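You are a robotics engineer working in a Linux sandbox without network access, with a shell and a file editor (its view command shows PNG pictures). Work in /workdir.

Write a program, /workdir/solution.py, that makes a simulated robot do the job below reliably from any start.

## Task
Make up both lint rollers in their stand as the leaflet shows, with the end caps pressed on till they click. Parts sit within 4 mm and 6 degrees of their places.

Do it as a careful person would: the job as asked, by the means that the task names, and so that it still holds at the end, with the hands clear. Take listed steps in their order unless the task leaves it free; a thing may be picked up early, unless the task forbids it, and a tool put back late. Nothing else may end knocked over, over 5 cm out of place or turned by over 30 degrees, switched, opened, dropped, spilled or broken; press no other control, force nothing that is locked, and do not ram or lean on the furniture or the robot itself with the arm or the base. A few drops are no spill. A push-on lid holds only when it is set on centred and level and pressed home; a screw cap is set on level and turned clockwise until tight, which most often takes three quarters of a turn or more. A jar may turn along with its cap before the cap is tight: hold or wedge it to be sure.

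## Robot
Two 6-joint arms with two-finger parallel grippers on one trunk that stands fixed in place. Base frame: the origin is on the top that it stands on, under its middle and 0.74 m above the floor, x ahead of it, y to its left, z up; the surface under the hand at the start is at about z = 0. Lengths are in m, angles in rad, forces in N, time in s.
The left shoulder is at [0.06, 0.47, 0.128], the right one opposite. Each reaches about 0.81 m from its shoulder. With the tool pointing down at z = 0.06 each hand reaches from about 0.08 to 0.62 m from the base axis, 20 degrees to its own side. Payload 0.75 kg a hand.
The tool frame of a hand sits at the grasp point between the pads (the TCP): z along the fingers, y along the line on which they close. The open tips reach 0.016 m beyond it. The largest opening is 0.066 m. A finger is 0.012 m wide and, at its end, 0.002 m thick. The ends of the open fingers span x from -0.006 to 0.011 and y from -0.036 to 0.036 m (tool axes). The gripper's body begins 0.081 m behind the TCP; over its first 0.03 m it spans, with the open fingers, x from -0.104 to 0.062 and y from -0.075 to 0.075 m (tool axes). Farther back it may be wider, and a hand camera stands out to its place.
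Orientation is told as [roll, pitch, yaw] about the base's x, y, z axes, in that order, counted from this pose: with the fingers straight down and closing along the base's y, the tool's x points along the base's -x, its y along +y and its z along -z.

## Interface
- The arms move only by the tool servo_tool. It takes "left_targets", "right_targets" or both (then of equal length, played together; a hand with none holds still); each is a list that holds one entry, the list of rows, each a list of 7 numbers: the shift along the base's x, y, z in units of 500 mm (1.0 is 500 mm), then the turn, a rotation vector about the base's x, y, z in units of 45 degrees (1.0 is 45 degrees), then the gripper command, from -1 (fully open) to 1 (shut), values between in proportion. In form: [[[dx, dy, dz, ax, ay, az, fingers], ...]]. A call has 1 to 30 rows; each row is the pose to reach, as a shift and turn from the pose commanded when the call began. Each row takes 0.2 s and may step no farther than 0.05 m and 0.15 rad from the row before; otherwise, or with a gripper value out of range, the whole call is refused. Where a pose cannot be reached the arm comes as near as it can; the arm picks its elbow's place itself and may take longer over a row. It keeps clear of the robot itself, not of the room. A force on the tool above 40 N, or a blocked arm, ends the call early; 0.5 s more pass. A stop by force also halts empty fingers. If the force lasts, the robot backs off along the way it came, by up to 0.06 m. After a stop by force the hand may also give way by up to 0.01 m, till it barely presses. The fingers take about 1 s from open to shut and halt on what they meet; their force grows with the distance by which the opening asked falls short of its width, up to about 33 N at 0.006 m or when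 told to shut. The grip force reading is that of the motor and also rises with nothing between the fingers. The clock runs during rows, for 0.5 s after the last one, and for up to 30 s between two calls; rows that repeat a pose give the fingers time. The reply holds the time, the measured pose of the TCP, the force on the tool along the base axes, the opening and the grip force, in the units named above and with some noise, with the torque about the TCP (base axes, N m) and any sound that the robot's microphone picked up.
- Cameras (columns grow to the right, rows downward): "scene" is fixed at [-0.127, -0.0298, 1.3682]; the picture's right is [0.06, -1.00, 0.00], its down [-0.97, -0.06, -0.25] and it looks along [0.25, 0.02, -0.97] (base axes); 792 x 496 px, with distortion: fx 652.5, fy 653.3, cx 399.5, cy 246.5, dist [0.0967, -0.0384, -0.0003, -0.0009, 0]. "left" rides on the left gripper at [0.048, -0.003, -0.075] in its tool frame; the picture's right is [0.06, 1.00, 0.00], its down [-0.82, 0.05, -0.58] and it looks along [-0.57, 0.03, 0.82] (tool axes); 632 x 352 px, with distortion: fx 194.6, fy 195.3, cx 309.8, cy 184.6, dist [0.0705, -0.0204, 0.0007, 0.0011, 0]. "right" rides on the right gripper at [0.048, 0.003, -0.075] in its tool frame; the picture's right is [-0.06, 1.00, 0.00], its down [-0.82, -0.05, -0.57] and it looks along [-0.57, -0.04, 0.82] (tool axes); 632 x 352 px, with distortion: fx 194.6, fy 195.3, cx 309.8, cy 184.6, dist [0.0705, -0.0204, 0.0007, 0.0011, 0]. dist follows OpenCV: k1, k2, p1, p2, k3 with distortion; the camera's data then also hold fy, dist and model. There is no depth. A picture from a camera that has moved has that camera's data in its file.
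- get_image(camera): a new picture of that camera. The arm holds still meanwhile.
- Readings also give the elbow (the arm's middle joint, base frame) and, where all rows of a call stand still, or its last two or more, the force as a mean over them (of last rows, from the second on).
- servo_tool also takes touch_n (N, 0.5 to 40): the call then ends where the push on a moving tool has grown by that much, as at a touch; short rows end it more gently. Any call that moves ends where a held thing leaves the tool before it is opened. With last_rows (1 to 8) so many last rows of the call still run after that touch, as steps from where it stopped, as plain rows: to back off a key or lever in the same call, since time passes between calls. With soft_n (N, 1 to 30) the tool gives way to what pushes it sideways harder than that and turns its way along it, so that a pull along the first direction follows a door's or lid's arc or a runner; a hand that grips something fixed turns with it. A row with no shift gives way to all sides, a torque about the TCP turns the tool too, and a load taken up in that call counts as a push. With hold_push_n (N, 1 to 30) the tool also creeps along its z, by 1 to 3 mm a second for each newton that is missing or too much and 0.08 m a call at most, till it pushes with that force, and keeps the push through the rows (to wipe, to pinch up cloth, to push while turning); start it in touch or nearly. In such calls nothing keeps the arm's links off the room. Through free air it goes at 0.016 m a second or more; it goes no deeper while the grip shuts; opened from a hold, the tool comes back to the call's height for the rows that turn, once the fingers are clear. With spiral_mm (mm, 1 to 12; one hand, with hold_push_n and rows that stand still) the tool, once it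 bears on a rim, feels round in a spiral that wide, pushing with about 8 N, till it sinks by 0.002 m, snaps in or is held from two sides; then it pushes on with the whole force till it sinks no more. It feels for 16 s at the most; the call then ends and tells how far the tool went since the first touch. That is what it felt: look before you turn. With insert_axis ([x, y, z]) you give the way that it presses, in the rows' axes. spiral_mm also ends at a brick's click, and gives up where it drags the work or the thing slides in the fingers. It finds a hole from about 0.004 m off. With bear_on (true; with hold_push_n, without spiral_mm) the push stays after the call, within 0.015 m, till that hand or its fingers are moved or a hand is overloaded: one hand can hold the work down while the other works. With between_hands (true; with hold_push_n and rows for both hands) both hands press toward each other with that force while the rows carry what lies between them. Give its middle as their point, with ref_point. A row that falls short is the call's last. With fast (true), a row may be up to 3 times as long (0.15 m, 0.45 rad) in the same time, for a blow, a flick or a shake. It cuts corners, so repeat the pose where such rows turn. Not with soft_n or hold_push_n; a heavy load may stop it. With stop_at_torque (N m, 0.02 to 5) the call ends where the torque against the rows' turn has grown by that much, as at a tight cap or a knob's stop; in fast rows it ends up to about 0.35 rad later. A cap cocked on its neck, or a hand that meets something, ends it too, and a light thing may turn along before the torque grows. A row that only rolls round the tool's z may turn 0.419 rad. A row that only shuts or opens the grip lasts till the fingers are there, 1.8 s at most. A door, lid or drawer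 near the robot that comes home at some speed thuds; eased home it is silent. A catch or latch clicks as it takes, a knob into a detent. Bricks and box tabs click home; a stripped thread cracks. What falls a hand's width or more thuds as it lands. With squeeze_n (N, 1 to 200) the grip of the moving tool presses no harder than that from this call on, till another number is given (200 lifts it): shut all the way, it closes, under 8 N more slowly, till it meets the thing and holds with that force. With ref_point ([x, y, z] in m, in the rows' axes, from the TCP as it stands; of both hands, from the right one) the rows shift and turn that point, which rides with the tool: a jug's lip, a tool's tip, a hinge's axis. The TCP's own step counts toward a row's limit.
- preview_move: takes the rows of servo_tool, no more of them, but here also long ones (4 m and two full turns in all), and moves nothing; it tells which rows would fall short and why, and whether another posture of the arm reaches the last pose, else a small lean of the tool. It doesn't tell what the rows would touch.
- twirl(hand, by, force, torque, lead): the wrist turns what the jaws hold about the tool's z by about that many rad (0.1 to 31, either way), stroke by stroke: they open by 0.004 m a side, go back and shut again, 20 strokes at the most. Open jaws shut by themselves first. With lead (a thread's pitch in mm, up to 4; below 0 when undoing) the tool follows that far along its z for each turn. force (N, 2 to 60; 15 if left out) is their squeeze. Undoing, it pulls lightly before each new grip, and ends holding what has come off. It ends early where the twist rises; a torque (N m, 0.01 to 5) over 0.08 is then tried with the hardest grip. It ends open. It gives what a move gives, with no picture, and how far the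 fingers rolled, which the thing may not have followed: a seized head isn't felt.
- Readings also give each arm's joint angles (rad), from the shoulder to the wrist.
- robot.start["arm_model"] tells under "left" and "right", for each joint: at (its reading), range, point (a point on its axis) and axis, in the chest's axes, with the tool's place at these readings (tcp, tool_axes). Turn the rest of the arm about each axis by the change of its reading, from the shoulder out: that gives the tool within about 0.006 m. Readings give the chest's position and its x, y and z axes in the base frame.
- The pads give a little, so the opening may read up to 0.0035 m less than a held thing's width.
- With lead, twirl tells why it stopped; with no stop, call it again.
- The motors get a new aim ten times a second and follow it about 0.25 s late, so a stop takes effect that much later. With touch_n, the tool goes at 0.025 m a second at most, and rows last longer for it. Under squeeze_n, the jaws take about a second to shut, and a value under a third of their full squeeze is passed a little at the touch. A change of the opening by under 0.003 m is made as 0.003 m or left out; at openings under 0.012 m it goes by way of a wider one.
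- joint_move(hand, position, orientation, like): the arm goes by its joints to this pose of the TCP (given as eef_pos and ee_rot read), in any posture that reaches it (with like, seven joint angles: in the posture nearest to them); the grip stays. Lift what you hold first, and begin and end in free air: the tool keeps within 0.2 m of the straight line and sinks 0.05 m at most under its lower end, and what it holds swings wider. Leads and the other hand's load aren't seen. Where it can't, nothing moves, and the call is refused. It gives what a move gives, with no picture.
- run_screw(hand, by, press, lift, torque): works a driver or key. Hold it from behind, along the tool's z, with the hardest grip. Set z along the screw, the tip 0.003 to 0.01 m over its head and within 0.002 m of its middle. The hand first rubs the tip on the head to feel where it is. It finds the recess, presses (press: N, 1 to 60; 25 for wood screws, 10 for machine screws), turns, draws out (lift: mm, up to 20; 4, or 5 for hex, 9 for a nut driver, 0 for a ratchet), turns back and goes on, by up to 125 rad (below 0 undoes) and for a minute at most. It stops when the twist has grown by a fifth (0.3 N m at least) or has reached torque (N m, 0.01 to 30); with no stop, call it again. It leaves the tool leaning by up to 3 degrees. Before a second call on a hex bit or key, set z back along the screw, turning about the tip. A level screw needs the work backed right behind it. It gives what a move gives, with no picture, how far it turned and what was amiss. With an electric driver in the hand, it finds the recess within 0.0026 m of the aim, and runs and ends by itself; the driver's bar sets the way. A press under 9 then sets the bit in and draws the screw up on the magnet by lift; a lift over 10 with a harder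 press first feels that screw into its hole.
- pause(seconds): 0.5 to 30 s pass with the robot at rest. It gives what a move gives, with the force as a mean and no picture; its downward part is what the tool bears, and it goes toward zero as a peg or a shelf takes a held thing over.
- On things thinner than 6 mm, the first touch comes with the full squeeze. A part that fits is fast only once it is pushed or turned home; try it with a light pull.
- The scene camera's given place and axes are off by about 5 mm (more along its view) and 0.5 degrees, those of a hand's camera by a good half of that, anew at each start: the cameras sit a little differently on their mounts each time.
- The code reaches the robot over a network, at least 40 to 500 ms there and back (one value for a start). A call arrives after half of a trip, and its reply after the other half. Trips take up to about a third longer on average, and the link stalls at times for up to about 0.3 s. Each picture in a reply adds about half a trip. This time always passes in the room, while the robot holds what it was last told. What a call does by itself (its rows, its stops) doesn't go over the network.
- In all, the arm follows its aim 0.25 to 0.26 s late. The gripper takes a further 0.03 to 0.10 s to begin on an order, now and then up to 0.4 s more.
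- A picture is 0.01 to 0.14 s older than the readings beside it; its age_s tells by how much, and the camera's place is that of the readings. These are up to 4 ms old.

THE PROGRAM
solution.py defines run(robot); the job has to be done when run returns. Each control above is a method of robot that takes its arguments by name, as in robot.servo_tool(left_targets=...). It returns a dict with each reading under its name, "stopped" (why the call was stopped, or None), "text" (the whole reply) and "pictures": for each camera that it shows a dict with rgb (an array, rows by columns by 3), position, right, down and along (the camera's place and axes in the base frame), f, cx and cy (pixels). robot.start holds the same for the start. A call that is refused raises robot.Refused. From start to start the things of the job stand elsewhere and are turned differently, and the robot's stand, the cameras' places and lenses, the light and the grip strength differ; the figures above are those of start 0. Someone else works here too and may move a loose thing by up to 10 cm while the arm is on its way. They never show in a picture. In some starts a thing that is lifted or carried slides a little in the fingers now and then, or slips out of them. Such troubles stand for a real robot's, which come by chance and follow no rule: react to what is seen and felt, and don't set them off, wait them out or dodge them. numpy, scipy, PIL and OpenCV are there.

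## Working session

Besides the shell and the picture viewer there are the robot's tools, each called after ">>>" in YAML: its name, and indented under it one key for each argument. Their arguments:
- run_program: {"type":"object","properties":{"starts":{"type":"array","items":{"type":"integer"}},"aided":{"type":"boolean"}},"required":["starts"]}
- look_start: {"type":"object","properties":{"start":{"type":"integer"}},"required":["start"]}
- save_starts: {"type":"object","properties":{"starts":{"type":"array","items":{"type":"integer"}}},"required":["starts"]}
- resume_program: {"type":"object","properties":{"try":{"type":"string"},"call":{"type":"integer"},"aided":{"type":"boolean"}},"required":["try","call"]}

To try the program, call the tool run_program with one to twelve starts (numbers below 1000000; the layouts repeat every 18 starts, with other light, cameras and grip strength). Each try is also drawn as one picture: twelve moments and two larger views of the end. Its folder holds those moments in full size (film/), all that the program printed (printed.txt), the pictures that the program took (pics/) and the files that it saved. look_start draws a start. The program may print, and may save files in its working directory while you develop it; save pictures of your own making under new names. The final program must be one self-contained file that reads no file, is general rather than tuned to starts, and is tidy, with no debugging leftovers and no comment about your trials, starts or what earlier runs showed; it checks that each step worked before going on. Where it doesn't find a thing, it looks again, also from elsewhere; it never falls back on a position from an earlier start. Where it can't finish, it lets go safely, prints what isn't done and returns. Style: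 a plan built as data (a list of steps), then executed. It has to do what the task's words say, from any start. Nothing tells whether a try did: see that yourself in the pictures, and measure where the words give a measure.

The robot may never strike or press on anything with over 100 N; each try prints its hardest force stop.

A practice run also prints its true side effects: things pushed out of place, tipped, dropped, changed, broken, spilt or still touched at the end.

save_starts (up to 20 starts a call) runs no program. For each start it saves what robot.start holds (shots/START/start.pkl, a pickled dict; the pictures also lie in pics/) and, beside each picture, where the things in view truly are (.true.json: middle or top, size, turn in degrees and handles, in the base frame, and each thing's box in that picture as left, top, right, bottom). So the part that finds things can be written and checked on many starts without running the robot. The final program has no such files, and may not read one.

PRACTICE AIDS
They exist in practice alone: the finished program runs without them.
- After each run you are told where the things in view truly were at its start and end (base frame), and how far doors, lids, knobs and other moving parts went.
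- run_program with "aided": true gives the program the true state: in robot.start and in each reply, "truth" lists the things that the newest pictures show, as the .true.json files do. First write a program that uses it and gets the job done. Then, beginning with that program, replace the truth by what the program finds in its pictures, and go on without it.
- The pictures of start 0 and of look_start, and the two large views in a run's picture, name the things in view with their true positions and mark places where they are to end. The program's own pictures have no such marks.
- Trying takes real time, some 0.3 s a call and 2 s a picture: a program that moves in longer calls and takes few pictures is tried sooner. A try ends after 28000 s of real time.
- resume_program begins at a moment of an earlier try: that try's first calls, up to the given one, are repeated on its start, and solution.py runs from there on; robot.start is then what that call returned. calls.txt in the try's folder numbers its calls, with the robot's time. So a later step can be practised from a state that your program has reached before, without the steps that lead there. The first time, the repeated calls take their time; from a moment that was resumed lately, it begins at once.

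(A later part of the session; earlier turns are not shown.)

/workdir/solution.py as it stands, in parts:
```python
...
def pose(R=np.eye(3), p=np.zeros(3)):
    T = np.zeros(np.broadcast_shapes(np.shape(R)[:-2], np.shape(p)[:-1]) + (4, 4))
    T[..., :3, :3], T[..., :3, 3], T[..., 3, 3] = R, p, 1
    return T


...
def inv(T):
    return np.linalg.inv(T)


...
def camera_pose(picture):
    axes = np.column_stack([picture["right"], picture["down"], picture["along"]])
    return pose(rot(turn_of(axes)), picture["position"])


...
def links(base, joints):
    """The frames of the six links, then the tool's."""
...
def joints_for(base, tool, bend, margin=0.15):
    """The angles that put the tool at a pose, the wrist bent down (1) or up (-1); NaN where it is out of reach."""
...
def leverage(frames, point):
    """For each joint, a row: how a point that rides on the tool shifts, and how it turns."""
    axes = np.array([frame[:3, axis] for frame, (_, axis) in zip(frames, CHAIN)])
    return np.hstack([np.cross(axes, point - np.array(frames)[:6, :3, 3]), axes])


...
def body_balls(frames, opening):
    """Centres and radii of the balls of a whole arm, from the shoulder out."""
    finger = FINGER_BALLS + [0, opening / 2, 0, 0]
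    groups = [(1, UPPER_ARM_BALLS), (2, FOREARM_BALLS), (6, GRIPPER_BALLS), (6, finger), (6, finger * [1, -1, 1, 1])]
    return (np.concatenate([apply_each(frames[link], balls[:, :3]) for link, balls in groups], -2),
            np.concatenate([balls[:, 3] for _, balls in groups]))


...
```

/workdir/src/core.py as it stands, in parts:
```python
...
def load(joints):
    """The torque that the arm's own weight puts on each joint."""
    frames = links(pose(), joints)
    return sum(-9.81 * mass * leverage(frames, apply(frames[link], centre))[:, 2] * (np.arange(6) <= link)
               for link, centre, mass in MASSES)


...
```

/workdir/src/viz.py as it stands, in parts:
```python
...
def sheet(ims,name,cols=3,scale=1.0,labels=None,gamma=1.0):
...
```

```bash
cd /workdir && sed -n 385,428p runs/037_start250/calls.txt | paste - - - ; ls runs/037_start250/pics | grep png | awk -F_ '$1>405 && $1<465' | tr '\n' ' '; echo; cat parts/80_work.py
```

```text
385 491.5 s get_image	386 492.3 s get_image	387 493.3 s joint_move
388 494.2 s joint_move	389 495.1 s joint_move	390 495.9 s joint_move
391 496.8 s joint_move	392 497.7 s joint_move	393 498.6 s joint_move
394 498.7 s get_image	395 499.0 s get_image	396 503.1 s servo_tool
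397 503.2 s get_image	398 503.4 s get_image	399 506.6 s servo_tool
400 508.1 s servo_tool	401 511.4 s servo_tool	402 511.5 s get_image
403 511.8 s get_image	404 512.4 s get_image	405 514.6 s joint_move
406 516.0 s joint_move	407 517.6 s servo_tool	408 519.3 s joint_move
409 520.7 s joint_move	410 520.8 s get_image	411 522.0 s joint_move
412 522.1 s get_image	413 526.5 s servo_tool	414 526.7 s get_image
415 527.8 s joint_move	416 528.7 s joint_move	417 531.0 s servo_tool
418 534.5 s servo_tool	419 536.0 s joint_move	420 538.7 s pause
421 538.8 s get_image	422 539.0 s get_image	423 539.3 s get_image
424 541.0 s joint_move	425 542.0 s joint_move	426 542.1 s get_image
427 543.2 s joint_move	428 544.5 s joint_move	
407_scene.png 411_scene.png 413_right.png 414_left.png 415_scene.png 423_right.png 424_left.png 426_right.png 427_left.png 431_right.png 432_left.png 433_scene.png 439_scene.png 441_left.png 443_left.png 450_scene.png 451_left.png 452_right.png 455_scene.png 459_scene.png 461_right.png 462_left.png 463_scene.png 
# ---------------------------------------------------------------------------------------------
# The work
# ---------------------------------------------------------------------------------------------

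# Heights count up from the bottom of the hole: where the part's foot meets what it goes onto, where it ends, and where
# on its way it has to get over a collar.
Step = namedtuple("Step", "part hole onto mouth seat collar clicks", defaults=[None, False])
PLAN = [
    Step("pink handle", "TRAVEL", None, Stand.depth, 0.0),
    Step("short roll", "TRAVEL", "pink handle", 0.146, 0.080),
    Step("pink cap", "TRAVEL", "pink handle", 0.155, 0.146, clicks=True),
    Step("white handle", "HOME", None, Stand.depth, 0.0),
    Step("spool", "HOME", "white handle", 0.224, 0.112),
    Step("long roll", "HOME", "spool", 0.214, 0.112),
    Step("white cap", "HOME", "white handle", 0.224, 0.215, clicks=True),
    Step("cover", "HOME", "white cap", 0.231, 0.107, collar=0.113),
]
SEATED = 0.0027     # how far over its seat a part that is home may seem to be
STAGE = 0.02        # how far a part is slid on at a time
HAND_ROOM = 0.13    # how far from a part another one may keep the hands off
TRIES = 7


class Handling:
    """Work on the part of one step, with what it takes to get over mishaps."""

    def __init__(self, bench, step):
        self.bench, self.step, self.part = bench, step, bench.found[step.part]
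        earlier = [bench.found[each.part] for each in PLAN[:PLAN.index(step)] if each.hole == step.hole]
        self.roller = [part for part in earlier if part.parent]
        self.beneath = [bench.stand, *self.roller]
        self.arm, self.travel = bench.arms[0], step.mouth - step.seat
        self.origin, self.errands = None, []

    @property
    def watcher(self):
        return self.bench.other(self.arm)

    @property
    def hole(self):
        return self.bench.stand.world @ pose(p=[0, Stand.holes[self.step.hole][0], Stand.height - Stand.depth])

    @property
    def seat(self):
        return self.hole @ pose(p=Z * self.step.seat)

    @property
    def movable(self):
        return self.best_transfer(self.part, self.part.world, LIFT, any_grip=True) is not None

    def obstacles(self, arm):
        """What an arm has to give room while it handles the part."""
        other = self.bench.other(arm)
        return [*self.bench.obstacles(self.part, *self.beneath, *self.bench.ground), as_obstacle(other, parked(other))]

    def tell_ends(self):
        """Looks into both ends of a part that lies on its side, to tell which of them is the closed one."""
        bench, part, views = self.bench, self.part, []
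        for end in (part.at(0), part.at(part.shape.height)):
            options = [(arm, *viewpoints(arm, end, 0.15, 35, [end - part.middle], [
                *self.obstacles(arm), part, *self.beneath, *bench.ground])) for arm in bench.arms]
            arm, joints, costs = min(options, key=lambda option: option[2].min())
            with suppress(Trouble):
                bench.park(bench.other(arm))
                arm.set_grip(WIDEST)
                bench.go(arm, cheapest(joints, costs, "there is nowhere to look from"))
                views.append(bench.look(arm))
        fit_resting(views, part, bench.things, bench.board, [2 * MM])
        turn_right_way(views, part, bench.things)

    def size_up(self):
        self.bench.check()
        if abs(self.part.axis[2]) < 0.5 and self.part.name in (*CAPS, "cover"):
            self.tell_ends()

    def sight(self, scales):
        """Looks where the resting part is now."""
        part, view, was = self.part, self.bench.look(self.arm), self.part.middle
        spread = np.array([[2, 2, 0.4], [0.6, 0.6, 3 * length(flat(part.axis))]]) * [[MM], [DEG]]
        best_fit([view], part, self.bench.things, [spread * scale for scale in scales], Z * part.shape.height / 2)
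        share = likeness([view], part, self.bench.things)[0]
        note("sight", part.name, (part.middle - was) * 1e3, part.axis, share)  # dev
        snap("sight " + part.name, [view], [part], self.bench.things)  # dev
        if share < 0.38 - 0.02 * self.arm.setbacks or length(part.middle - was) > 8 * MM:
            raise Trouble(f"the {part.name} is not where it was")

    def best_transfer(self, part, seat, travel, any_grip=False):
        ground, beneath = self.bench.ground, self.beneath
        if part.parent:
            ground, beneath = ground + beneath, []
        ways = [plan_transfer(arm, part, seat, travel, self.obstacles(arm), ground, beneath, any_grip)
                for arm in self.bench.arms]
        return min(filter(None, ways), key=first, default=None)

    def free_places(self):
        """Poses in which the part can rest on the board, away from the stand; upright and roomy ones come first."""
        bench, part, balls = self.bench, self.part, self.part.shape.balls()
        for k, count in ((0, 80), (-1, 250)):
            places = random.uniform(-1, 1, (count, 3)) * [*Board.half - 0.03, 0] + Z * Board.height
            seats = bench.board.world @ shifted(random.choice(SPINS, len(places)), places) @ RESTS[part.name][k].pose
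            bodies = apply_each(seats, balls[:, :3]), balls[:, 3]
            rooms = np.minimum(gap(bodies, bench.obstacles(part, *bench.ground)), gap(bodies, [bench.stand]) / 2)
            for room, seat in sorted(zip(rooms, seats), key=first, reverse=True):
                if room > 0.02 and not astride(Thing(part.name, seat), bench.board):
                    yield seat

    def move_clear(self):
        """Moves the part, by any grip, to where and how it can be taken for fitting; tells whether it could."""
        for place in self.free_places():
            handy = self.best_transfer(Thing(self.part.name, place), self.seat, self.travel)
            way = handy and handy.cost < 8 and self.best_transfer(self.part, place, LIFT, any_grip=True)
            if way:
                self.pick_up(way)
                self.set_down([place])
                return True
        return False

    def take_hold(self, way):
        bench, part = self.bench, self.part
        note("plan", part.name, way.arm.side, way.cost, "slope", np.arcsin(-way.grip[2, 2]) / DEG, "h", way.grip[2, 3] * 1e3, way.joints)  # dev
        arm = self.arm = way.arm
        bench.park(self.watcher)
        arm.set_grip(opening_for(part))
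        bench.go(arm, way.joints, wary=True)
        self.sight((1, 3))
        arm.glide(backed(part.world @ way.grip, 6 * MM), 6 * MM)
        self.sight((1,))
        arm.settle(part.world @ way.grip, 1.2 * MM)
        note("at grip", difference(arm.hand.T, part.world @ way.grip) * 1e3)  # dev
        arm.set_grip(0, GRIPS[part.name].squeeze)
        width = 2 * part.shape.radius_at(min(way.grip[2, 3], part.shape.height - 2 * MM))
        if abs(width - 2 * MM - arm.opening) > 3.5 * MM:
            raise Trouble(f"the fingers missed the {part.name}")
        arm.hold(part)
        bench.outlines.pop(part.name, None)

    def pick_up(self, way):
        self.take_hold(way)
        self.origin = self.part.world
        self.arm.glide(shifted(self.arm.hand.T, Z * LIFT), 6 * MM)

    def tool_for(self, guide, height):
        """The pose of the tool that has the part on the z axis of guide, with its foot at a height."""
        foot = self.part.at(0)
        upright = turned(self.arm.hand.T, swing(self.part.axis, guide[:3, 2]), foot)
        return shifted(upright, apply(guide, Z * height) - foot)

    def open_hand(self):
        self.arm.set_grip(opening_for(self.part))
        self.arm.glide(backed(self.arm.hand.T, STANDOFF), 8 * MM)

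    def put_back(self):
        """Sets the part down where it was taken from, unless the stand is there by now."""
        self.set_down([self.origin] if self.bench.stand.distance(self.origin[:3, 3]) > self.part.shape.radius else [])

    def set_down(self, places):
        """Sets the part down in the first of these poses that can be reached, or else where there is room."""
        bench, arm = self.bench, self.arm
        for seat in (*places, *self.free_places()):
            with suppress(Trouble):
                way = plan_give(arm, seat, LIFT, [*self.obstacles(arm), *self.beneath], bench.ground)
                break
        else:
            raise Trouble(f"there is nowhere to set the {self.part.name} down")
        bench.park(self.watcher)
        bench.go(arm, way[0])
        bench.look(arm)
        arm.glide(self.tool_for(seat, 0), 4 * MM)
        arm.release().T = seat
        self.open_hand()

    def get_clear(self):
        """Gets the hand clear of the work after a mishap."""
        if not self.arm.held and self.part.distance(self.arm.hand.T[:3, 3]) < 0.02:
            self.open_hand()

    def carry_out(self):
        try:
            for setbacks in range(TRIES):
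                while self.errands:
                    self.errands.pop().carry_out()
                self.arm.setbacks = self.watcher.setbacks = setbacks
                try:
                    if setbacks:
                        self.bench.look_again(set() if self.part.parent else {self.part.name})
                    return self.attempt()
                except Trouble as trouble:
                    print(f"With the {self.part.name}: {trouble}.")
                    note("TROUBLE", trouble)  # dev
                for remedy in (self.arm.wait, self.get_clear):
                    with suppress(Trouble):
                        remedy()
            raise Trouble(f"the {self.part.name} could not be got into place")
        finally:
            if self.arm.held is self.part:
                self.put_back()


class Clearing(Handling):
    """Moves the part of a later step away from a spot."""

    def __init__(self, bench, step, spot):
        super().__init__(bench, step)
        self.spot = spot

    @property
    def in_the_way(self):
        return self.part.distance(self.spot) < HAND_ROOM

    def free_places(self):
        return [place for place in super().free_places()
                if Thing(self.part.name, place).distance(self.spot) > HAND_ROOM + 0.02]

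    def attempt(self):
        if self.arm.held:
            self.set_down([])
        elif self.in_the_way:
            self.size_up()
            if self.move_clear():
                self.sight((1, 3))


class Fitting(Handling):
    """Carries out one step of the plan."""

    def __init__(self, bench, step):
        super().__init__(bench, step)
        self.carrier, self.goes, self.sits = [*self.roller, bench.stand][0], 0, False
        bench.seats = {step.part: Thing(step.part, self.guide @ pose(p=Z * step.seat))}
        bench.seats[step.part].attach(self.carrier)
        bench.false_alarms.clear()
        for arm in bench.arms:
            arm.sounds.clear()

    @property
    def guide(self):
        """The frame along whose z the part has to slide on."""
        if not self.roller:
            return self.hole
        handle, onto = self.roller[0].world, self.bench.found[self.step.onto]
        return handle @ pose(p=flat(apply(inv(handle), onto.at(onto.shape.height))))

    @property
    def foot(self):
        return apply(inv(self.guide), self.part.at(0))

    @property
    def clicked(self):
        return any("snap" in sound or "click" in sound for arm in self.bench.arms for sound in arm.sounds)

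    @property
    def done(self):
        return self.sits and (self.clicked or not self.step.clicks)

    def measure(self, scales=(1,), slip=0):
        """Sees with both hands' cameras how the part and the roller under it stand. The part may have been pushed up
        between the fingers by as much as slip."""
        bench, arm, part, roller = self.bench, self.arm, self.part, self.roller
        views = [bench.look(self.watcher), bench.look(arm)]
        views[1].attach(arm.hand)
        was = part.T  # dev
        pivot = Z * inv(part.T)[2, 3] if arm.held else Z * part.shape.height / 2
        spread = np.array([[2, 0.7, 2], [1.2, 3.5, 1.2]] if arm.held else [[1, 1, 2], [1, 1, 0]]) * [[MM], [DEG]]
        starts = [part.T @ pose(p=Z * rise) for rise in np.arange(0, slip + MM, 4 * MM)]
        best_fit(views, part, bench.things, [spread * scale for scale in scales], pivot, starts)
        if likeness(views, part, bench.things)[0] < 0.45:
            note("WIDER", likeness(views, part, bench.things))  # dev
            best_fit(views, part, bench.things, [spread * scale for scale in (0.3, 2, 3, 4, 6)], pivot)
        for each in roller[1:]:
            each.T = pose(p=Z * each.T[2, 3])
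        loose = [Loose(bench.stand, LEVEL * 0.5 * MM, Z * 0.3 * DEG)]
        loose += [Loose(handle, LEVEL * 0.3 * MM, LEVEL * 1.3 * DEG, Z * 0.02) for handle in roller[:1]]
        Fit(views, self.beneath, loose, bench.things).search()
        loose += [Loose(each, LEVEL * 0.5 * MM, LEVEL * 0.2 * DEG, Z * each.shape.height / 2) for each in roller[1:]]
        loose += [Loose(part, *spread, pivot), *(Loose(frame, 0.8 * MM, 0.15 * DEG) for frame in (views[0], arm.hand))]
        Fit(views, [part, *self.beneath, bench.board], loose, bench.things).refine()
        self.coarse = self.foot  # dev
        if roller and self.foot[2] > self.step.mouth - 3 * MM:
            close_ups = [view.narrowed(apply(self.guide, Z * (self.step.mouth - 0.01)), 0.045) for view in views]
            Fit(close_ups, roller, [Loose(roller[0], 0, LEVEL * 0.6 * DEG, Z * 0.02)], bench.things).best_of(2)
        note("measure", part.name, "foot", self.foot * 1e3, "tilt", swing(self.guide[:3, 2], part.axis)[:2] / DEG, "change", difference(part.T, was) * 1e3, "like", *[likeness(views, t, bench.things)[0] for t in (part, *self.beneath)], [np.round(support([v], part, bench.things), 2).tolist() for v in views], "handle", *[x for t in roller[:1] for x in (apply(inv(self.hole), t.at(0)) * 1e3, t.axis[:2] / DEG)])  # dev
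        snap("measure " + part.name, views[::-1], [part, *roller, bench.stand], bench.things)  # dev
        if likeness(views, part, bench.things)[0] < 0.25:
            raise Trouble(f"the {part.name} does not show where it should")
        return views

    def take(self):
        part = self.part
        self.size_up()
        way = self.best_transfer(part, self.seat, self.travel)
        if not way:
            raise Trouble(self.make_room())
        if way.reverse:
            part.T = part.T @ reversal(part)
        self.goes, self.sits = 0, False
        self.pick_up(way)

    def make_room(self):
        """Moves a part that cannot be taken for fitting, or else has its nearest neighbour moved; tells what it did."""
        if self.movable and self.move_clear():
            return f"the {self.part.name} had to be laid where it can be gripped"
        later = [Clearing(self.bench, step, self.part.middle) for step in PLAN[PLAN.index(self.step) + 1:]]
        for clearing in sorted(later, key=lambda each: each.part.distance(each.spot)):
            if clearing.in_the_way and clearing.movable:
                self.errands.append(clearing)
                return f"the {clearing.part.name} is in the way"
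        return f"no hand can get at the {self.part.name}"

    def watch(self, way):
        """Brings the other hand to watch from the side, clear of the joint angles that the working arm is to pass."""
        bench, arm = self.bench, self.arm
        mouth, side = apply(self.guide, Z * (self.step.mouth + 0.005)), arm.hand.T[:3, 1]
        joints, costs = viewpoints(self.watcher, mouth, 0.17, 15 if self.roller else 40, [side, -side],
                                   [*bench.obstacles(), as_obstacle(arm, way)])
        self.watcher.set_grip(WIDEST)
        bench.go(self.watcher, cheapest(joints, costs, "there is nowhere to watch from"), wary=True)
        bench.check(*self.measure((1, 2, 4)))

    def bring(self):
        """Carries the part to over its place."""
        bench, arm, travel = self.bench, self.arm, self.travel
        self.goes += 1
        room = self.obstacles(arm), [*bench.ground, *self.beneath]
        way = plan_give(arm, self.seat, travel, *room)
        bench.park(self.watcher)
        bench.go(arm, way[0], wary=True)
        self.watch(way)
        way_on = ways_down(self.tool_for(self.hole, self.step.seat), travel)[None]
        cheapest(*rate(arm, way_on, opening_for(self.part), *room, 2 * SLACK), f"the {self.part.name} has slid")

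    def take_again(self):
        """Takes a fresh hold of a part that is on the roller, but may not be home."""
        way = self.best_transfer(self.part, self.seat, self.travel)
        if not way:
            raise Trouble(f"no hand can get at the {self.part.name}")
        self.take_hold(way)
        self.sits = False
        self.watch(self.arm.reach(ways_down(self.arm.hand.T, 0)))

    def start_on(self, mouth):
        """Lines the part up just over a mouth and lowers it a little; where it catches, lifts it and aims anew."""
        arm = self.arm
        for aside in (0 * X, 0 * X, *spokes(5)[[0, 2, 4, 1, 3]] * self.goes * 1.2 * MM):
            for _ in range(3):
                arm.settle(shifted(self.tool_for(self.guide, mouth + 4 * MM), aside), 0.7 * MM, self.part.T[:3, 3])
                self.measure()
                if length(flat(self.part.at(0) - aside - apply(self.guide, Z * mouth))) < 1.1 * MM:
                    break
            arm.glide(shifted(self.tool_for(self.guide, mouth - 7 * MM), aside), 1.5 * MM)
            self.measure()
            if self.foot[2] < mouth - 3.3 * MM and length(flat(self.foot)) < 4 * MM or self.clicked:
                return
            note("CAUGHT")  # dev
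            self.lift_to(mouth + 7 * MM)
        raise Trouble(f"the {self.part.name} does not start on")

    def lift_to(self, height):
        self.arm.glide(shifted(self.arm.hand.T, Z * max(height - self.foot[2], 0)), 3 * MM)

    def slide_to(self, end):
        """Lowers the part in stages. Where the hand is held back, the part has caught on an edge and is aimed anew."""
        for _ in range(12):
            height = max(self.foot[2] - STAGE, end - 2 * MM)
            self.arm.glide(self.tool_for(self.hole, height), 3 * MM)
            note("slide", self.foot * 1e3, height)  # dev
            caught = self.foot[2] > max(height, end) + 4 * MM
            if caught:
                self.arm.relax()
            if caught or height < end:
                self.measure((1, 2), STAGE * caught)
                if self.foot[2] < end + SEATED:
                    return
            if caught:
                note("LEDGE")  # dev
                self.start_on(self.foot[2])
        raise Trouble(f"the {self.part.name} does not slide home")

    def slide_home(self):
        if self.step.collar:
            self.slide_to(self.step.collar + 8 * MM)
            self.start_on(self.step.collar)
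        else:
            self.slide_to(self.step.seat)

    def press_home(self):
        for force in (10, 15, 20, 25):
            if not self.clicked:
                self.arm.push(-Z * force, self.part.middle)
                note("pushed", force, self.clicked)  # dev

    def let_go(self):
        """Leaves the part on the roller, and sees that it sits in its place."""
        part, seat = self.part, self.step.seat
        if self.arm.held:
            self.arm.release()
        part.T = self.guide @ pose(p=Z * seat)
        self.open_hand()
        views = self.measure((1, 2))
        off = self.foot - Z * seat
        if likeness(views, part, self.bench.things)[0] < 0.4 or length(off) > 5 * MM or off[2] > SEATED:
            raise Trouble(f"the {part.name} does not sit in its place")
        part.T, self.sits = shifted(part.T, -Z * off), True
        part.attach(self.carrier)

    def attempt(self):
        if self.arm.held and self.goes >= 2:
            self.put_back()
        if not self.part.parent:
            self.take()
        if self.arm.held:
            self.bring()
            self.start_on(self.step.mouth)
        elif not self.done:
            self.take_again()
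        if self.arm.held:
            (self.press_home if self.step.clicks else self.slide_home)()
            self.let_go()
        if not self.done:
            raise Trouble(f"the {self.part.name} has not clicked")

    def get_clear(self):
        arm = self.arm
        over_roller = length(flat(self.foot)) < 0.015 and self.foot[2] < self.step.mouth + 0.012
        if self.part.rides_on(self.bench.stand):
            arm.glide(shifted(arm.hand.T, Z * HOVER), 6 * MM)
        elif over_roller and arm.held and not self.clicked:
            self.lift_to(self.step.mouth + HOVER)
        elif over_roller:
            self.let_go()
        else:
            super().get_clear()


def run(robot):
    bench, to_do = Bench(robot), list(PLAN)
    try:
        bench.survey(set(SHAPES))
        while to_do:
            Fitting(bench, to_do[0]).carry_out()
            to_do.pop(0)
        print("Both rollers are made up.")
    except Trouble as trouble:
        print(f"Stopped, as {trouble}. Not fitted: {', '.join(step.part for step in to_do)}.")
    for arm in bench.arms:
        with suppress(Trouble):
            bench.park(arm)
```

View /workdir/runs/037_start250/film.png

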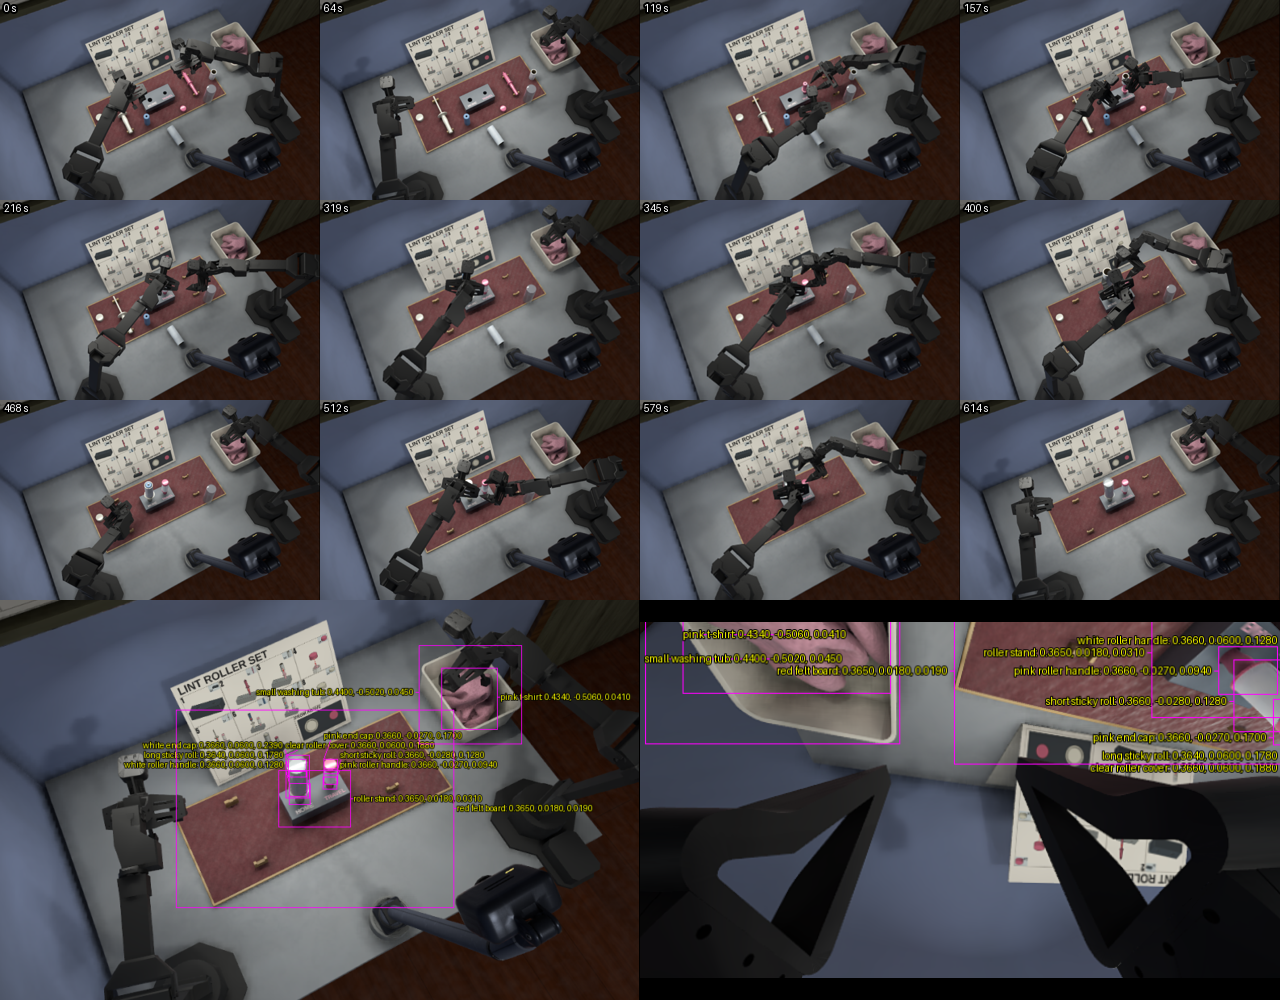

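```bash
cd /workdir && cat > t100.py <<'E'
import sys; sys.path.insert(0,'src')
import cv2, numpy as np, viz, json
r='runs/037_start250/pics/'
names='439_scene 443_left 450_scene 451_left 452_right 455_scene'.split()
ims=[cv2.resize(cv2.imread(r+n+'.png')[:,:,::-1],(792,496)) for n in names]
viz.sheet(ims,'a',2,.9,names,gamma=.7)
for n in ['441_left','443_left','451_left','452_right']:
    print(n, json.load(open(r+n+'.json')))
E
python t100.py; cat parts/50*.py | head -330
```

```text
441_left {'position': [0.1778, -0.1073, 0.1012], 'right': [0.8358, 0.5489, -0.0102], 'down': [0.0171, -0.0073, 0.9998], 'along': [0.5488, -0.8359, -0.0155], 'f': 194.6, 'cx': 309.8, 'cy': 184.6, 'fy': 195.3, 'dist': [0.0705, -0.0204, 0.0007, 0.0011, 0], 'model': 'radial', 'age_s': 0.052}
443_left {'position': [0.1982, -0.1426, 0.0724], 'right': [0.8345, 0.5511, -0.0082], 'down': [0.0205, -0.0163, 0.9997], 'along': [0.5507, -0.8343, -0.0249], 'f': 194.6, 'cx': 309.8, 'cy': 184.6, 'fy': 195.3, 'dist': [0.0705, -0.0204, 0.0007, 0.0011, 0], 'model': 'radial', 'age_s': 0.048}
451_left {'position': [0.233, -0.1127, 0.1739], 'right': [0.7566, 0.6514, 0.057], 'down': [-0.0338, -0.0482, 0.9982], 'along': [0.6529, -0.7573, -0.0145], 'f': 194.6, 'cx': 309.8, 'cy': 184.6, 'fy': 195.3, 'dist': [0.0705, -0.0204, 0.0007, 0.0011, 0], 'model': 'radial', 'age_s': 0.023}
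452_right {'position': [0.3241, -0.3865, 0.3245], 'right': [-0.2614, 0.9651, -0.0163], 'down': [0.4509, 0.137, 0.882], 'along': [0.8535, 0.2233, -0.471], 'f': 194.6, 'cx': 309.8, 'cy': 184.6, 'fy': 195.3, 'dist': [0.0705, -0.0204, 0.0007, 0.0011, 0], 'model': 'radial', 'age_s': 0.037}
# ---------------------------------------------------------------------------------------------
# One arm: where it truly is, and how to bring its soft joints to a pose
# ---------------------------------------------------------------------------------------------

SAG = np.array([0.0, 3.7, 1.9, 13.0, 10.0, 0.0]) / 1000             # rad per N m of its own weight
FRICTION = np.array([3.2, 16.5, 7.0, 4.2, 5.5, 2.5]) / 1000         # rad that a moving joint trails its command
STIFFNESS = np.array([120.0, 150.0, 300.0, 120.0, 75.0, 75.0])      # N m per rad

# What the readings leave out: joint offsets, joint flex, the base's pose, the camera's mount.
OFFSETS, FLEX, BASE, MOUNT = (slice(k, k + 6) for k in (0, 6, 12, 18))
ERROR_SPREAD = np.array([0.025] * 6 + [0.0, 0.005, 0.005, 0.02, 0.02, 0.02]
                        + [0.008, 0.008, 0.003, 0.007, 0.007, 0.007] + [0.003] * 3 + [0.007] * 3)
UNEXPLAINED = np.diag([0.8 * MM] * 3 + [0.15 * DEG] * 3) ** 2


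def nudged(T, move):
    return pose(rot(move[..., 3:]) @ T[:3, :3], T[:3, 3] + move[..., :3])


class Arm:
    def __init__(self, robot, side):
        self.robot, self.side, self.sounds, self.setbacks = robot, side, [], 0
        self.shoulder = pose(p=SHOULDER * [1, SIDES[side], 1])
        self.signs = np.array([-SIDES[side], 1, 1, -SIDES[side], 1, -SIDES[side]])
        self.error, self.doubt = np.zeros(24), np.diag(ERROR_SPREAD ** 2)
        self.lead = np.array([-FRICTION, FRICTION])
        self.hand, self.grip, self.held, self.held_width = Frame(pose()), WIDEST, None, 0
        self.take(robot.start)
        self.aim = None
        tool, camera = self.told_tool(self.reading), camera_pose(robot.start["pictures"][side])
        self.told_mount = pose((inv(tool) @ camera)[:3, :3], HAND_CAMERA * [1, SIDES[side], 1])
        self.told_offset = difference(camera, tool @ self.told_mount)[:3]

    # Where the arm is

    @property
    def base(self):
        return nudged(self.shoulder, self.error[BASE])

    @property
    def mount(self):
        return nudged(self.told_mount, self.error[MOUNT])

    @property
    def joints(self):
        return self.reading + self.deflection(self.reading, self.error)

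    @staticmethod
    def deflection(reading, error):
        return error[..., OFFSETS] + error[..., FLEX] * load(reading)

    def reading_for(self, joints):
        return joints - self.deflection(joints - self.deflection(joints, self.error), self.error)

    def told_tool(self, reading):
        return links(self.shoulder, reading)[-1]

    def tool(self, joints):
        return links(self.base, joints)[-1]

    def balls(self):
        """Centres and radii of balls round all of the arm that can get in a camera's way, the shoulder too."""
        centres, radii = body_balls(links(self.base, self.joints), self.opening)
        return np.vstack([centres, (centres[0] + self.base[:3, 3]) / 2]), np.append(radii, 0.06)

    def reach(self, tools):
        """The joint angles for tool poses near the present one."""
        joints = joints_for(self.base, tools, np.sign(self.joints[4]), margin=0.0)
        if np.isnan(joints).any():
            raise Trouble(f"the {self.side} hand cannot reach on from here")
        return joints

    def take(self, reply):
        """Takes in the readings of a reply."""
        self.opening = reply[f"{self.side}_opening"]
        self.reading = np.delete(reply[f"{self.side}_joint angles"], 2) * self.signs
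        R = Rotation.from_euler("xyz", reply[f"{self.side}_ee_rot"]).as_matrix() @ FINGERS_DOWN
        self.read_as(pose(R, reply[f"{self.side}_eef_pos"]))
        self.sounds += [line for line in reply["text"].splitlines() if line.startswith("heard")]
        if reply["stopped"]:
            self.aim = None
            raise Trouble(f"the {self.side} arm stopped: {reply['stopped']}")
        if self.held and self.opening < 0.6 * self.held_width:
            raise Trouble(f"the {self.release().name} slipped from the fingers")

    def hold(self, part):
        self.held, self.held_width = part, self.opening
        part.attach(self.hand)

    def release(self):
        part, self.held = self.held, None
        part.attach(None)
        return part

    def read_as(self, tool):
        """Brings the joint readings in line with the finer reading of the tool's pose."""
        frames, weight = links(self.shoulder, self.reading), np.array([4, 4, 4, 1, 1, 1])
        slopes = leverage(frames, tool[:3, 3]) * weight
        miss = difference(tool, frames[-1]) * weight
        self.reading = self.reading + np.linalg.solve(slopes @ slopes.T + 0.005 * np.eye(6), slopes @ miss)
        self.hand.T = self.tool(self.joints)

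    def camera_model(self, reading):
        """Where the camera should be by what is known of the errors, and how that depends on them."""
        errors = self.error + 1e-6 * np.eye(25, 24, -1)
        tools = links(nudged(self.shoulder, errors[:, BASE]), reading + self.deflection(reading, errors))[-1]
        cameras = tools @ nudged(self.told_mount, errors[:, MOUNT])
        return cameras[0], difference(cameras[1:], cameras[0]).T / 1e-6

    def adrift(self, spread):
        """A twin of the arm that is unsure by so much more where its base stands."""
        twin = copy(self)
        twin.doubt = self.doubt.copy()
        twin.doubt[BASE, BASE] += np.diag([spread, spread, 0, 0, 0, spread]) ** 2
        return twin

    def find_fingers(self, picture):
        """Learns from the fingers' edges how the camera sits on the hand."""
        view = View(picture)
        view.T = self.told_mount
        fingers = Thing("fingers", pose(), shape=Fingers(self.opening))
        loose = Loose(view, 2.5 * MM, 0.3 * DEG)
        fit = Fit([view], [fingers], [loose]).best_of(2)
        if support([view], fingers)[0] > 0.5:
            self.error[MOUNT] = loose.basis @ fit.x
            self.doubt[MOUNT, MOUNT] = loose.basis @ fit.covariance @ loose.basis

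    def view_of(self, picture):
        """A picture of the hand's camera, placed by the readings and with the fingers masked."""
        self.read_as(shifted(camera_pose(picture), -self.told_offset) @ inv(self.told_mount))
        view, fingers = View(picture), Fingers(self.opening)
        view.T, view.reading = self.hand.T @ self.mount, self.reading
        mask = np.zeros(view.free.shape, np.uint8)
        for side in (1, -1):
            corners = view.project(apply(self.hand.T, fingers.place(fingers.corners, side)))
            cv2.fillConvexPoly(mask, cv2.convexHull(corners.astype(np.int32)), 1)
        view.free = cv2.dilate(mask, np.ones((9, 9))) == 0
        return view

    def learn_from(self, views, landmarks, others):
        """Places fresh views by the landmarks in them, and learns the arm's errors from that (a Kalman update)."""
        expected, slopes = zip(*(self.camera_model(view.reading) for view in views))
        slopes = np.vstack(slopes)
        for view, T in zip(views, expected):
            view.T = T
        coupling = np.linalg.cholesky(slopes @ self.doubt @ slopes.T + np.kron(np.eye(len(views)), UNEXPLAINED))
        fit = Fit(views, landmarks, [Loose(view, 1, 1) for view in views], others, coupling).best_of(len(views))
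        shares, counts = np.transpose([support(views, each, others) for each in landmarks])
        if counts[shares > 0.45].sum() < max(15, 0.4 * counts.sum()):
            fit.set(0 * fit.x)
            return False
        gain = self.doubt @ slopes.T @ inv(coupling).T
        self.error = self.error + gain @ fit.x
        self.doubt = self.doubt - gain @ (np.eye(len(fit.x)) - fit.covariance) @ gain.T
        for view in views:
            view.placed = True
            if view.reading is self.reading:
                self.hand.T = view.T @ inv(self.mount)
        return True

    # Moving

    def aim_for(self, reading, way):
        """The command that ends at a reading, each joint coming from below (1), above (-1) or resting (0)."""
        return reading - SAG * load(reading) + (self.lead[0] * (1 - way) + self.lead[1] * (1 + way)) / 2

    def order(self, control, aim, **arguments):
        try:
            reply = control(**arguments)
        except self.robot.Refused as refusal:
            raise Refusal(f"a move of the {self.side} arm was refused: {refusal}")
        self.aim = aim
        self.take(reply)

    def send(self, aim):
        tool = self.told_tool(aim)
        angles = Rotation.from_matrix(tool[:3, :3] @ FINGERS_DOWN).as_euler("xyz")
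        self.order(self.robot.joint_move, aim, hand=self.side, position=tool[:3, 3].tolist(),
                   orientation=angles.tolist(), like=np.insert(aim * self.signs, 2, 0).tolist())

    def move(self, joints):
        """One move by the joints through free air; what it falls short by tells how much they trail."""
        goal = self.reading_for(joints)
        way = np.sign(goal - self.reading) * (np.abs(goal - self.reading) * SWEEP > 0.35 * MM)
        self.send(self.aim_for(goal, way))
        short = np.clip(goal - self.reading, -0.006, 0.006) * np.array([0.6, 0.6, 0.5, 0.3, 0.3, 0.2])
        usual = np.array([-FRICTION, FRICTION])
        self.lead = np.clip(self.lead + short * [way < 0, way > 0], usual - 0.012, usual + 0.012)

    def follow(self, path):
        """Passes through joint angles, in stages short enough to keep to the straight way between them."""
        for joints in path:
            for stage in np.linspace(self.joints, joints, int(np.abs(joints - self.joints).max() / 0.6) + 2)[1:-1]:
                with suppress(Refusal):
                    self.move(stage)
            self.move(joints)

    def wait(self):
        self.take(self.robot.pause(seconds=2))

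    def relax(self):
        """Takes the strain off the joints, so that they do not creep on."""
        self.send(self.aim_for(self.reading, 0))

    def goal_for(self, tools):
        """Joint angles that move the hand, as last seen or read, to these poses."""
        return self.reach(tools @ inv(self.hand.T) @ self.tool(self.joints))

    def settle(self, tool, tolerance, point=np.zeros(3)):
        """Moves till a point of the tool lies within tolerance of where the pose puts it; height counts half."""
        def miss():
            return length((apply(self.hand.T, point) - apply(self.tool(goal), point)) * [1, 1, 0.5])

        goal = self.goal_for(tool)
        for tries_left in range(5, -1, -1):
            self.move(goal)
            if miss() < tolerance or not tries_left:
                self.relax()
                if miss() < 1.3 * tolerance:
                    break

    def play(self, aims, **options):
        """Sends joint commands as servo rows."""
        if self.aim is None:
            self.relax()
        for done in range(0, len(aims), 30):
            batch = np.array(aims[done:done + 30])
            moves = difference(self.told_tool(batch), self.told_tool(self.aim)) / np.repeat([0.5, 45 * DEG], 3)
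            rows = np.column_stack([moves, np.full(len(batch), 1 - 2 * self.grip / WIDEST)])
            self.order(self.robot.servo_tool, batch[-1], **{f"{self.side}_targets": [rows.tolist()]}, **options)

    def glide(self, tool, step):
        """A straight move at one step a row, for the way to and from the work."""
        if self.aim is None:
            self.relax()
        move = difference(tool, self.hand.T)
        count = int(max(length(move[:3]) / step, length(move[3:]) / 0.06)) + 1
        readings = np.array([self.reading, *map(self.reading_for, self.goal_for(between(self.hand.T, tool, count)))])
        ways = np.clip(np.diff(readings, axis=0) * count / 0.001, -1, 1)
        aims = [self.aim_for(reading, way) for reading, way in zip(readings, [ways[0], *ways])]
        rest = self.aim_for(readings[-1], 0)
        self.play([*self.ramp(self.aim, aims[0]), *aims[1:], aims[-1], aims[-1], *self.ramp(aims[-1], rest)])

    @staticmethod
    def ramp(start, end):
        return np.linspace(start, end, int(np.abs(end - start).max() / 0.012) + 2)[1:]

    def push(self, force, point):
        """Bears on what the tool touches with a force that acts at a point, then eases off again."""
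        torque = leverage(links(self.base, self.joints), point)[:, :3] @ force
        strained = self.aim_for(self.reading, np.tanh(torque / 0.5)) + torque / STIFFNESS
        rest = self.aim_for(self.reading, 0)
        self.play([*self.ramp(rest, strained), strained, strained, strained, *self.ramp(strained, rest)[::-2][::-1]])

    def set_grip(self, opening, squeeze=200):
        if opening != self.grip:
            if self.aim is None:
                self.relax()
            self.grip = opening
            self.play([self.aim] * 2, squeeze_n=squeeze)
```

View /workdir/pics/a.png

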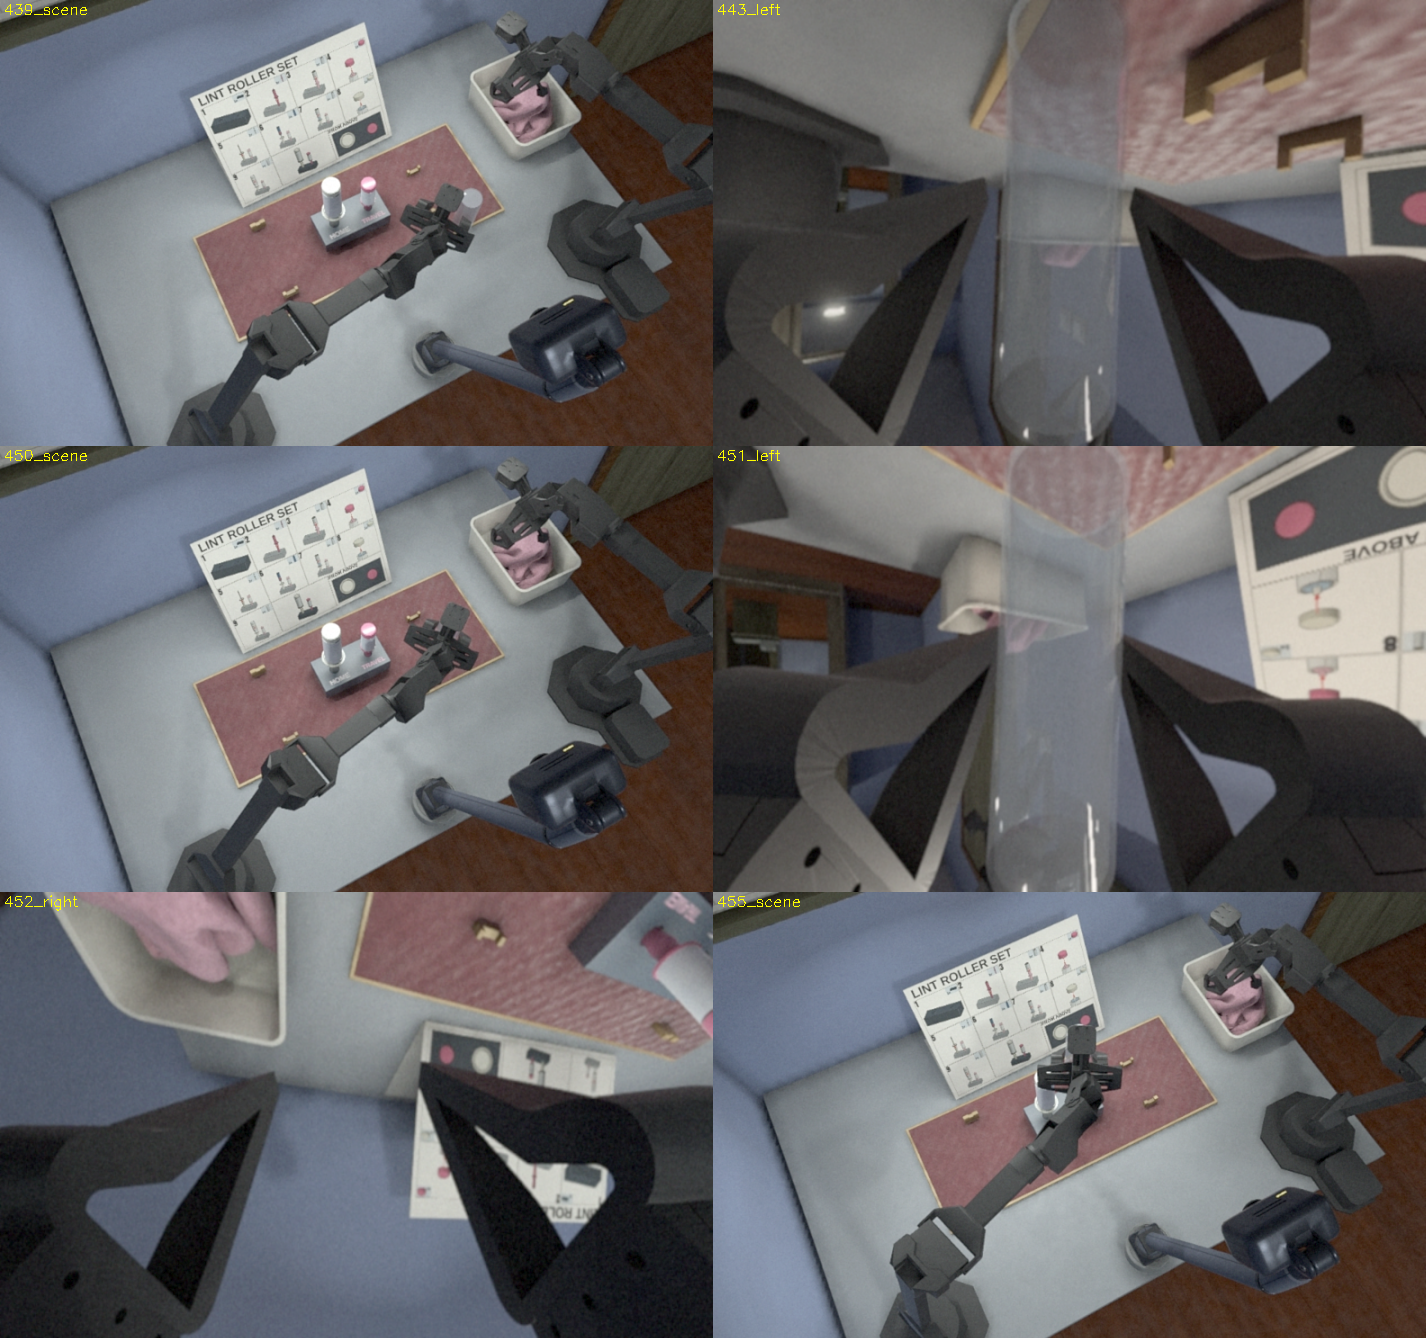

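```bash
cd /workdir && export OMP_NUM_THREADS=1 OPENBLAS_NUM_THREADS=1 && cat > t101.py <<'E'
import json, numpy as np
import final_v4 as s
np.set_printoptions(precision=3, suppress=True)
r='runs/037_start250/pics/'
def cam(n):
    d=json.load(open(r+n+'.json')); return s.camera_pose(d)
import glob
first=sorted(glob.glob(r+'*_left.json'))[0]; print(first)
R=np.column_stack([[0.06,1,0],[-.82,.05,-.58],[-.57,.03,.82]]); u,_,v=np.linalg.svd(R); R=u@v
mount=s.pose(R,[0.048,-0.003,-0.075])
sh=s.pose(p=s.SHOULDER)
for n in ['443_left','451_left']:
    T=cam(n)@s.inv(mount)
    for sign in (1,-1):
        q=s.joints_for(sh,T,sign,margin=0.0)
        if np.isnan(q).any(): continue
        L=s.links(sh,q)
        J=s.leverage(L,T[:3,3])
        print(n,'tcp',T[:3,3],'q',q,'sv',np.linalg.svd(J)[1])
        c,rad=s.body_balls(L,0.045)
        for name,xy,top,rr in (('home',(0.366,0.060),0.25,0.025),('travel',(0.366,-0.028),0.18,0.02)):
            d=np.hypot(np.maximum(np.linalg.norm(c[:,:2]-xy,axis=1)-rr,0),np.maximum(c[:,2]-top,0))-rad
            print('  gap',name,d.min())
        print('  gap table',(c[:,2]-rad).min(),' gap post axis',(np.linalg.norm(c[:,:2],axis=1)-rad).min())
        fr=s.FRICTION*s.STIFFNESS
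        W=np.linalg.inv(J)
        print('  friction torque',fr,'force each',np.linalg.norm(W[:3]*fr,axis=0))
E
python t101.py; cmp solution.py final_v4.py && echo same
```

```text
runs/037_start250/pics/000_left.json
443_left tcp [ 0.247 -0.217  0.067] q [-1.393  0.904  0.943  0.704  0.507 -0.836] sv [1.847 1.561 1.124 0.368 0.201 0.071]
  gap home 0.15866552052162097
  gap travel 0.10399964096542899
  gap table 0.04385321217499426  gap post axis 0.09729571537327487
  friction torque [0.384 2.475 2.1   0.504 0.412 0.188] force each [ 0.684 11.908 18.997  3.03   1.608  1.326]
443_left tcp [ 0.247 -0.217  0.067] q [-1.393  0.904  0.943 -2.437 -0.507  2.306] sv [1.847 1.561 1.124 0.368 0.201 0.071]
  gap home 0.15866552052162097
  gap travel 0.10399964096542899
  gap table 0.04385321217499426  gap post axis 0.09729571537327487
  friction torque [0.384 2.475 2.1   0.504 0.412 0.188] force each [ 0.684 11.908 18.997  3.03   1.608  1.326]
451_left tcp [ 0.291 -0.18   0.169] q [-1.348  0.739  0.911  0.662  0.732 -0.725] sv [1.851 1.501 1.157 0.369 0.237 0.078]
  gap home 0.12091964530305276
  gap travel 0.06990093058828632
  gap table 0.14545918834625007  gap post axis 0.11809010043564223
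  friction torque [0.384 2.475 2.1   0.504 0.412 0.188] force each [ 0.704 12.341 19.81   1.899  1.718  0.965]
451_left tcp [ 0.291 -0.18   0.169] q [-1.348  0.739  0.911 -2.48  -0.732  2.416] sv [1.851 1.501 1.157 0.369 0.237 0.078]
  gap home 0.12091964530305276
  gap travel 0.06990093058828632
  gap table 0.14545918834625007  gap post axis 0.11809010043564223
  friction torque [0.384 2.475 2.1   0.504 0.412 0.188] force each [ 0.704 12.341 19.81   1.899  1.718  0.965]
same
```

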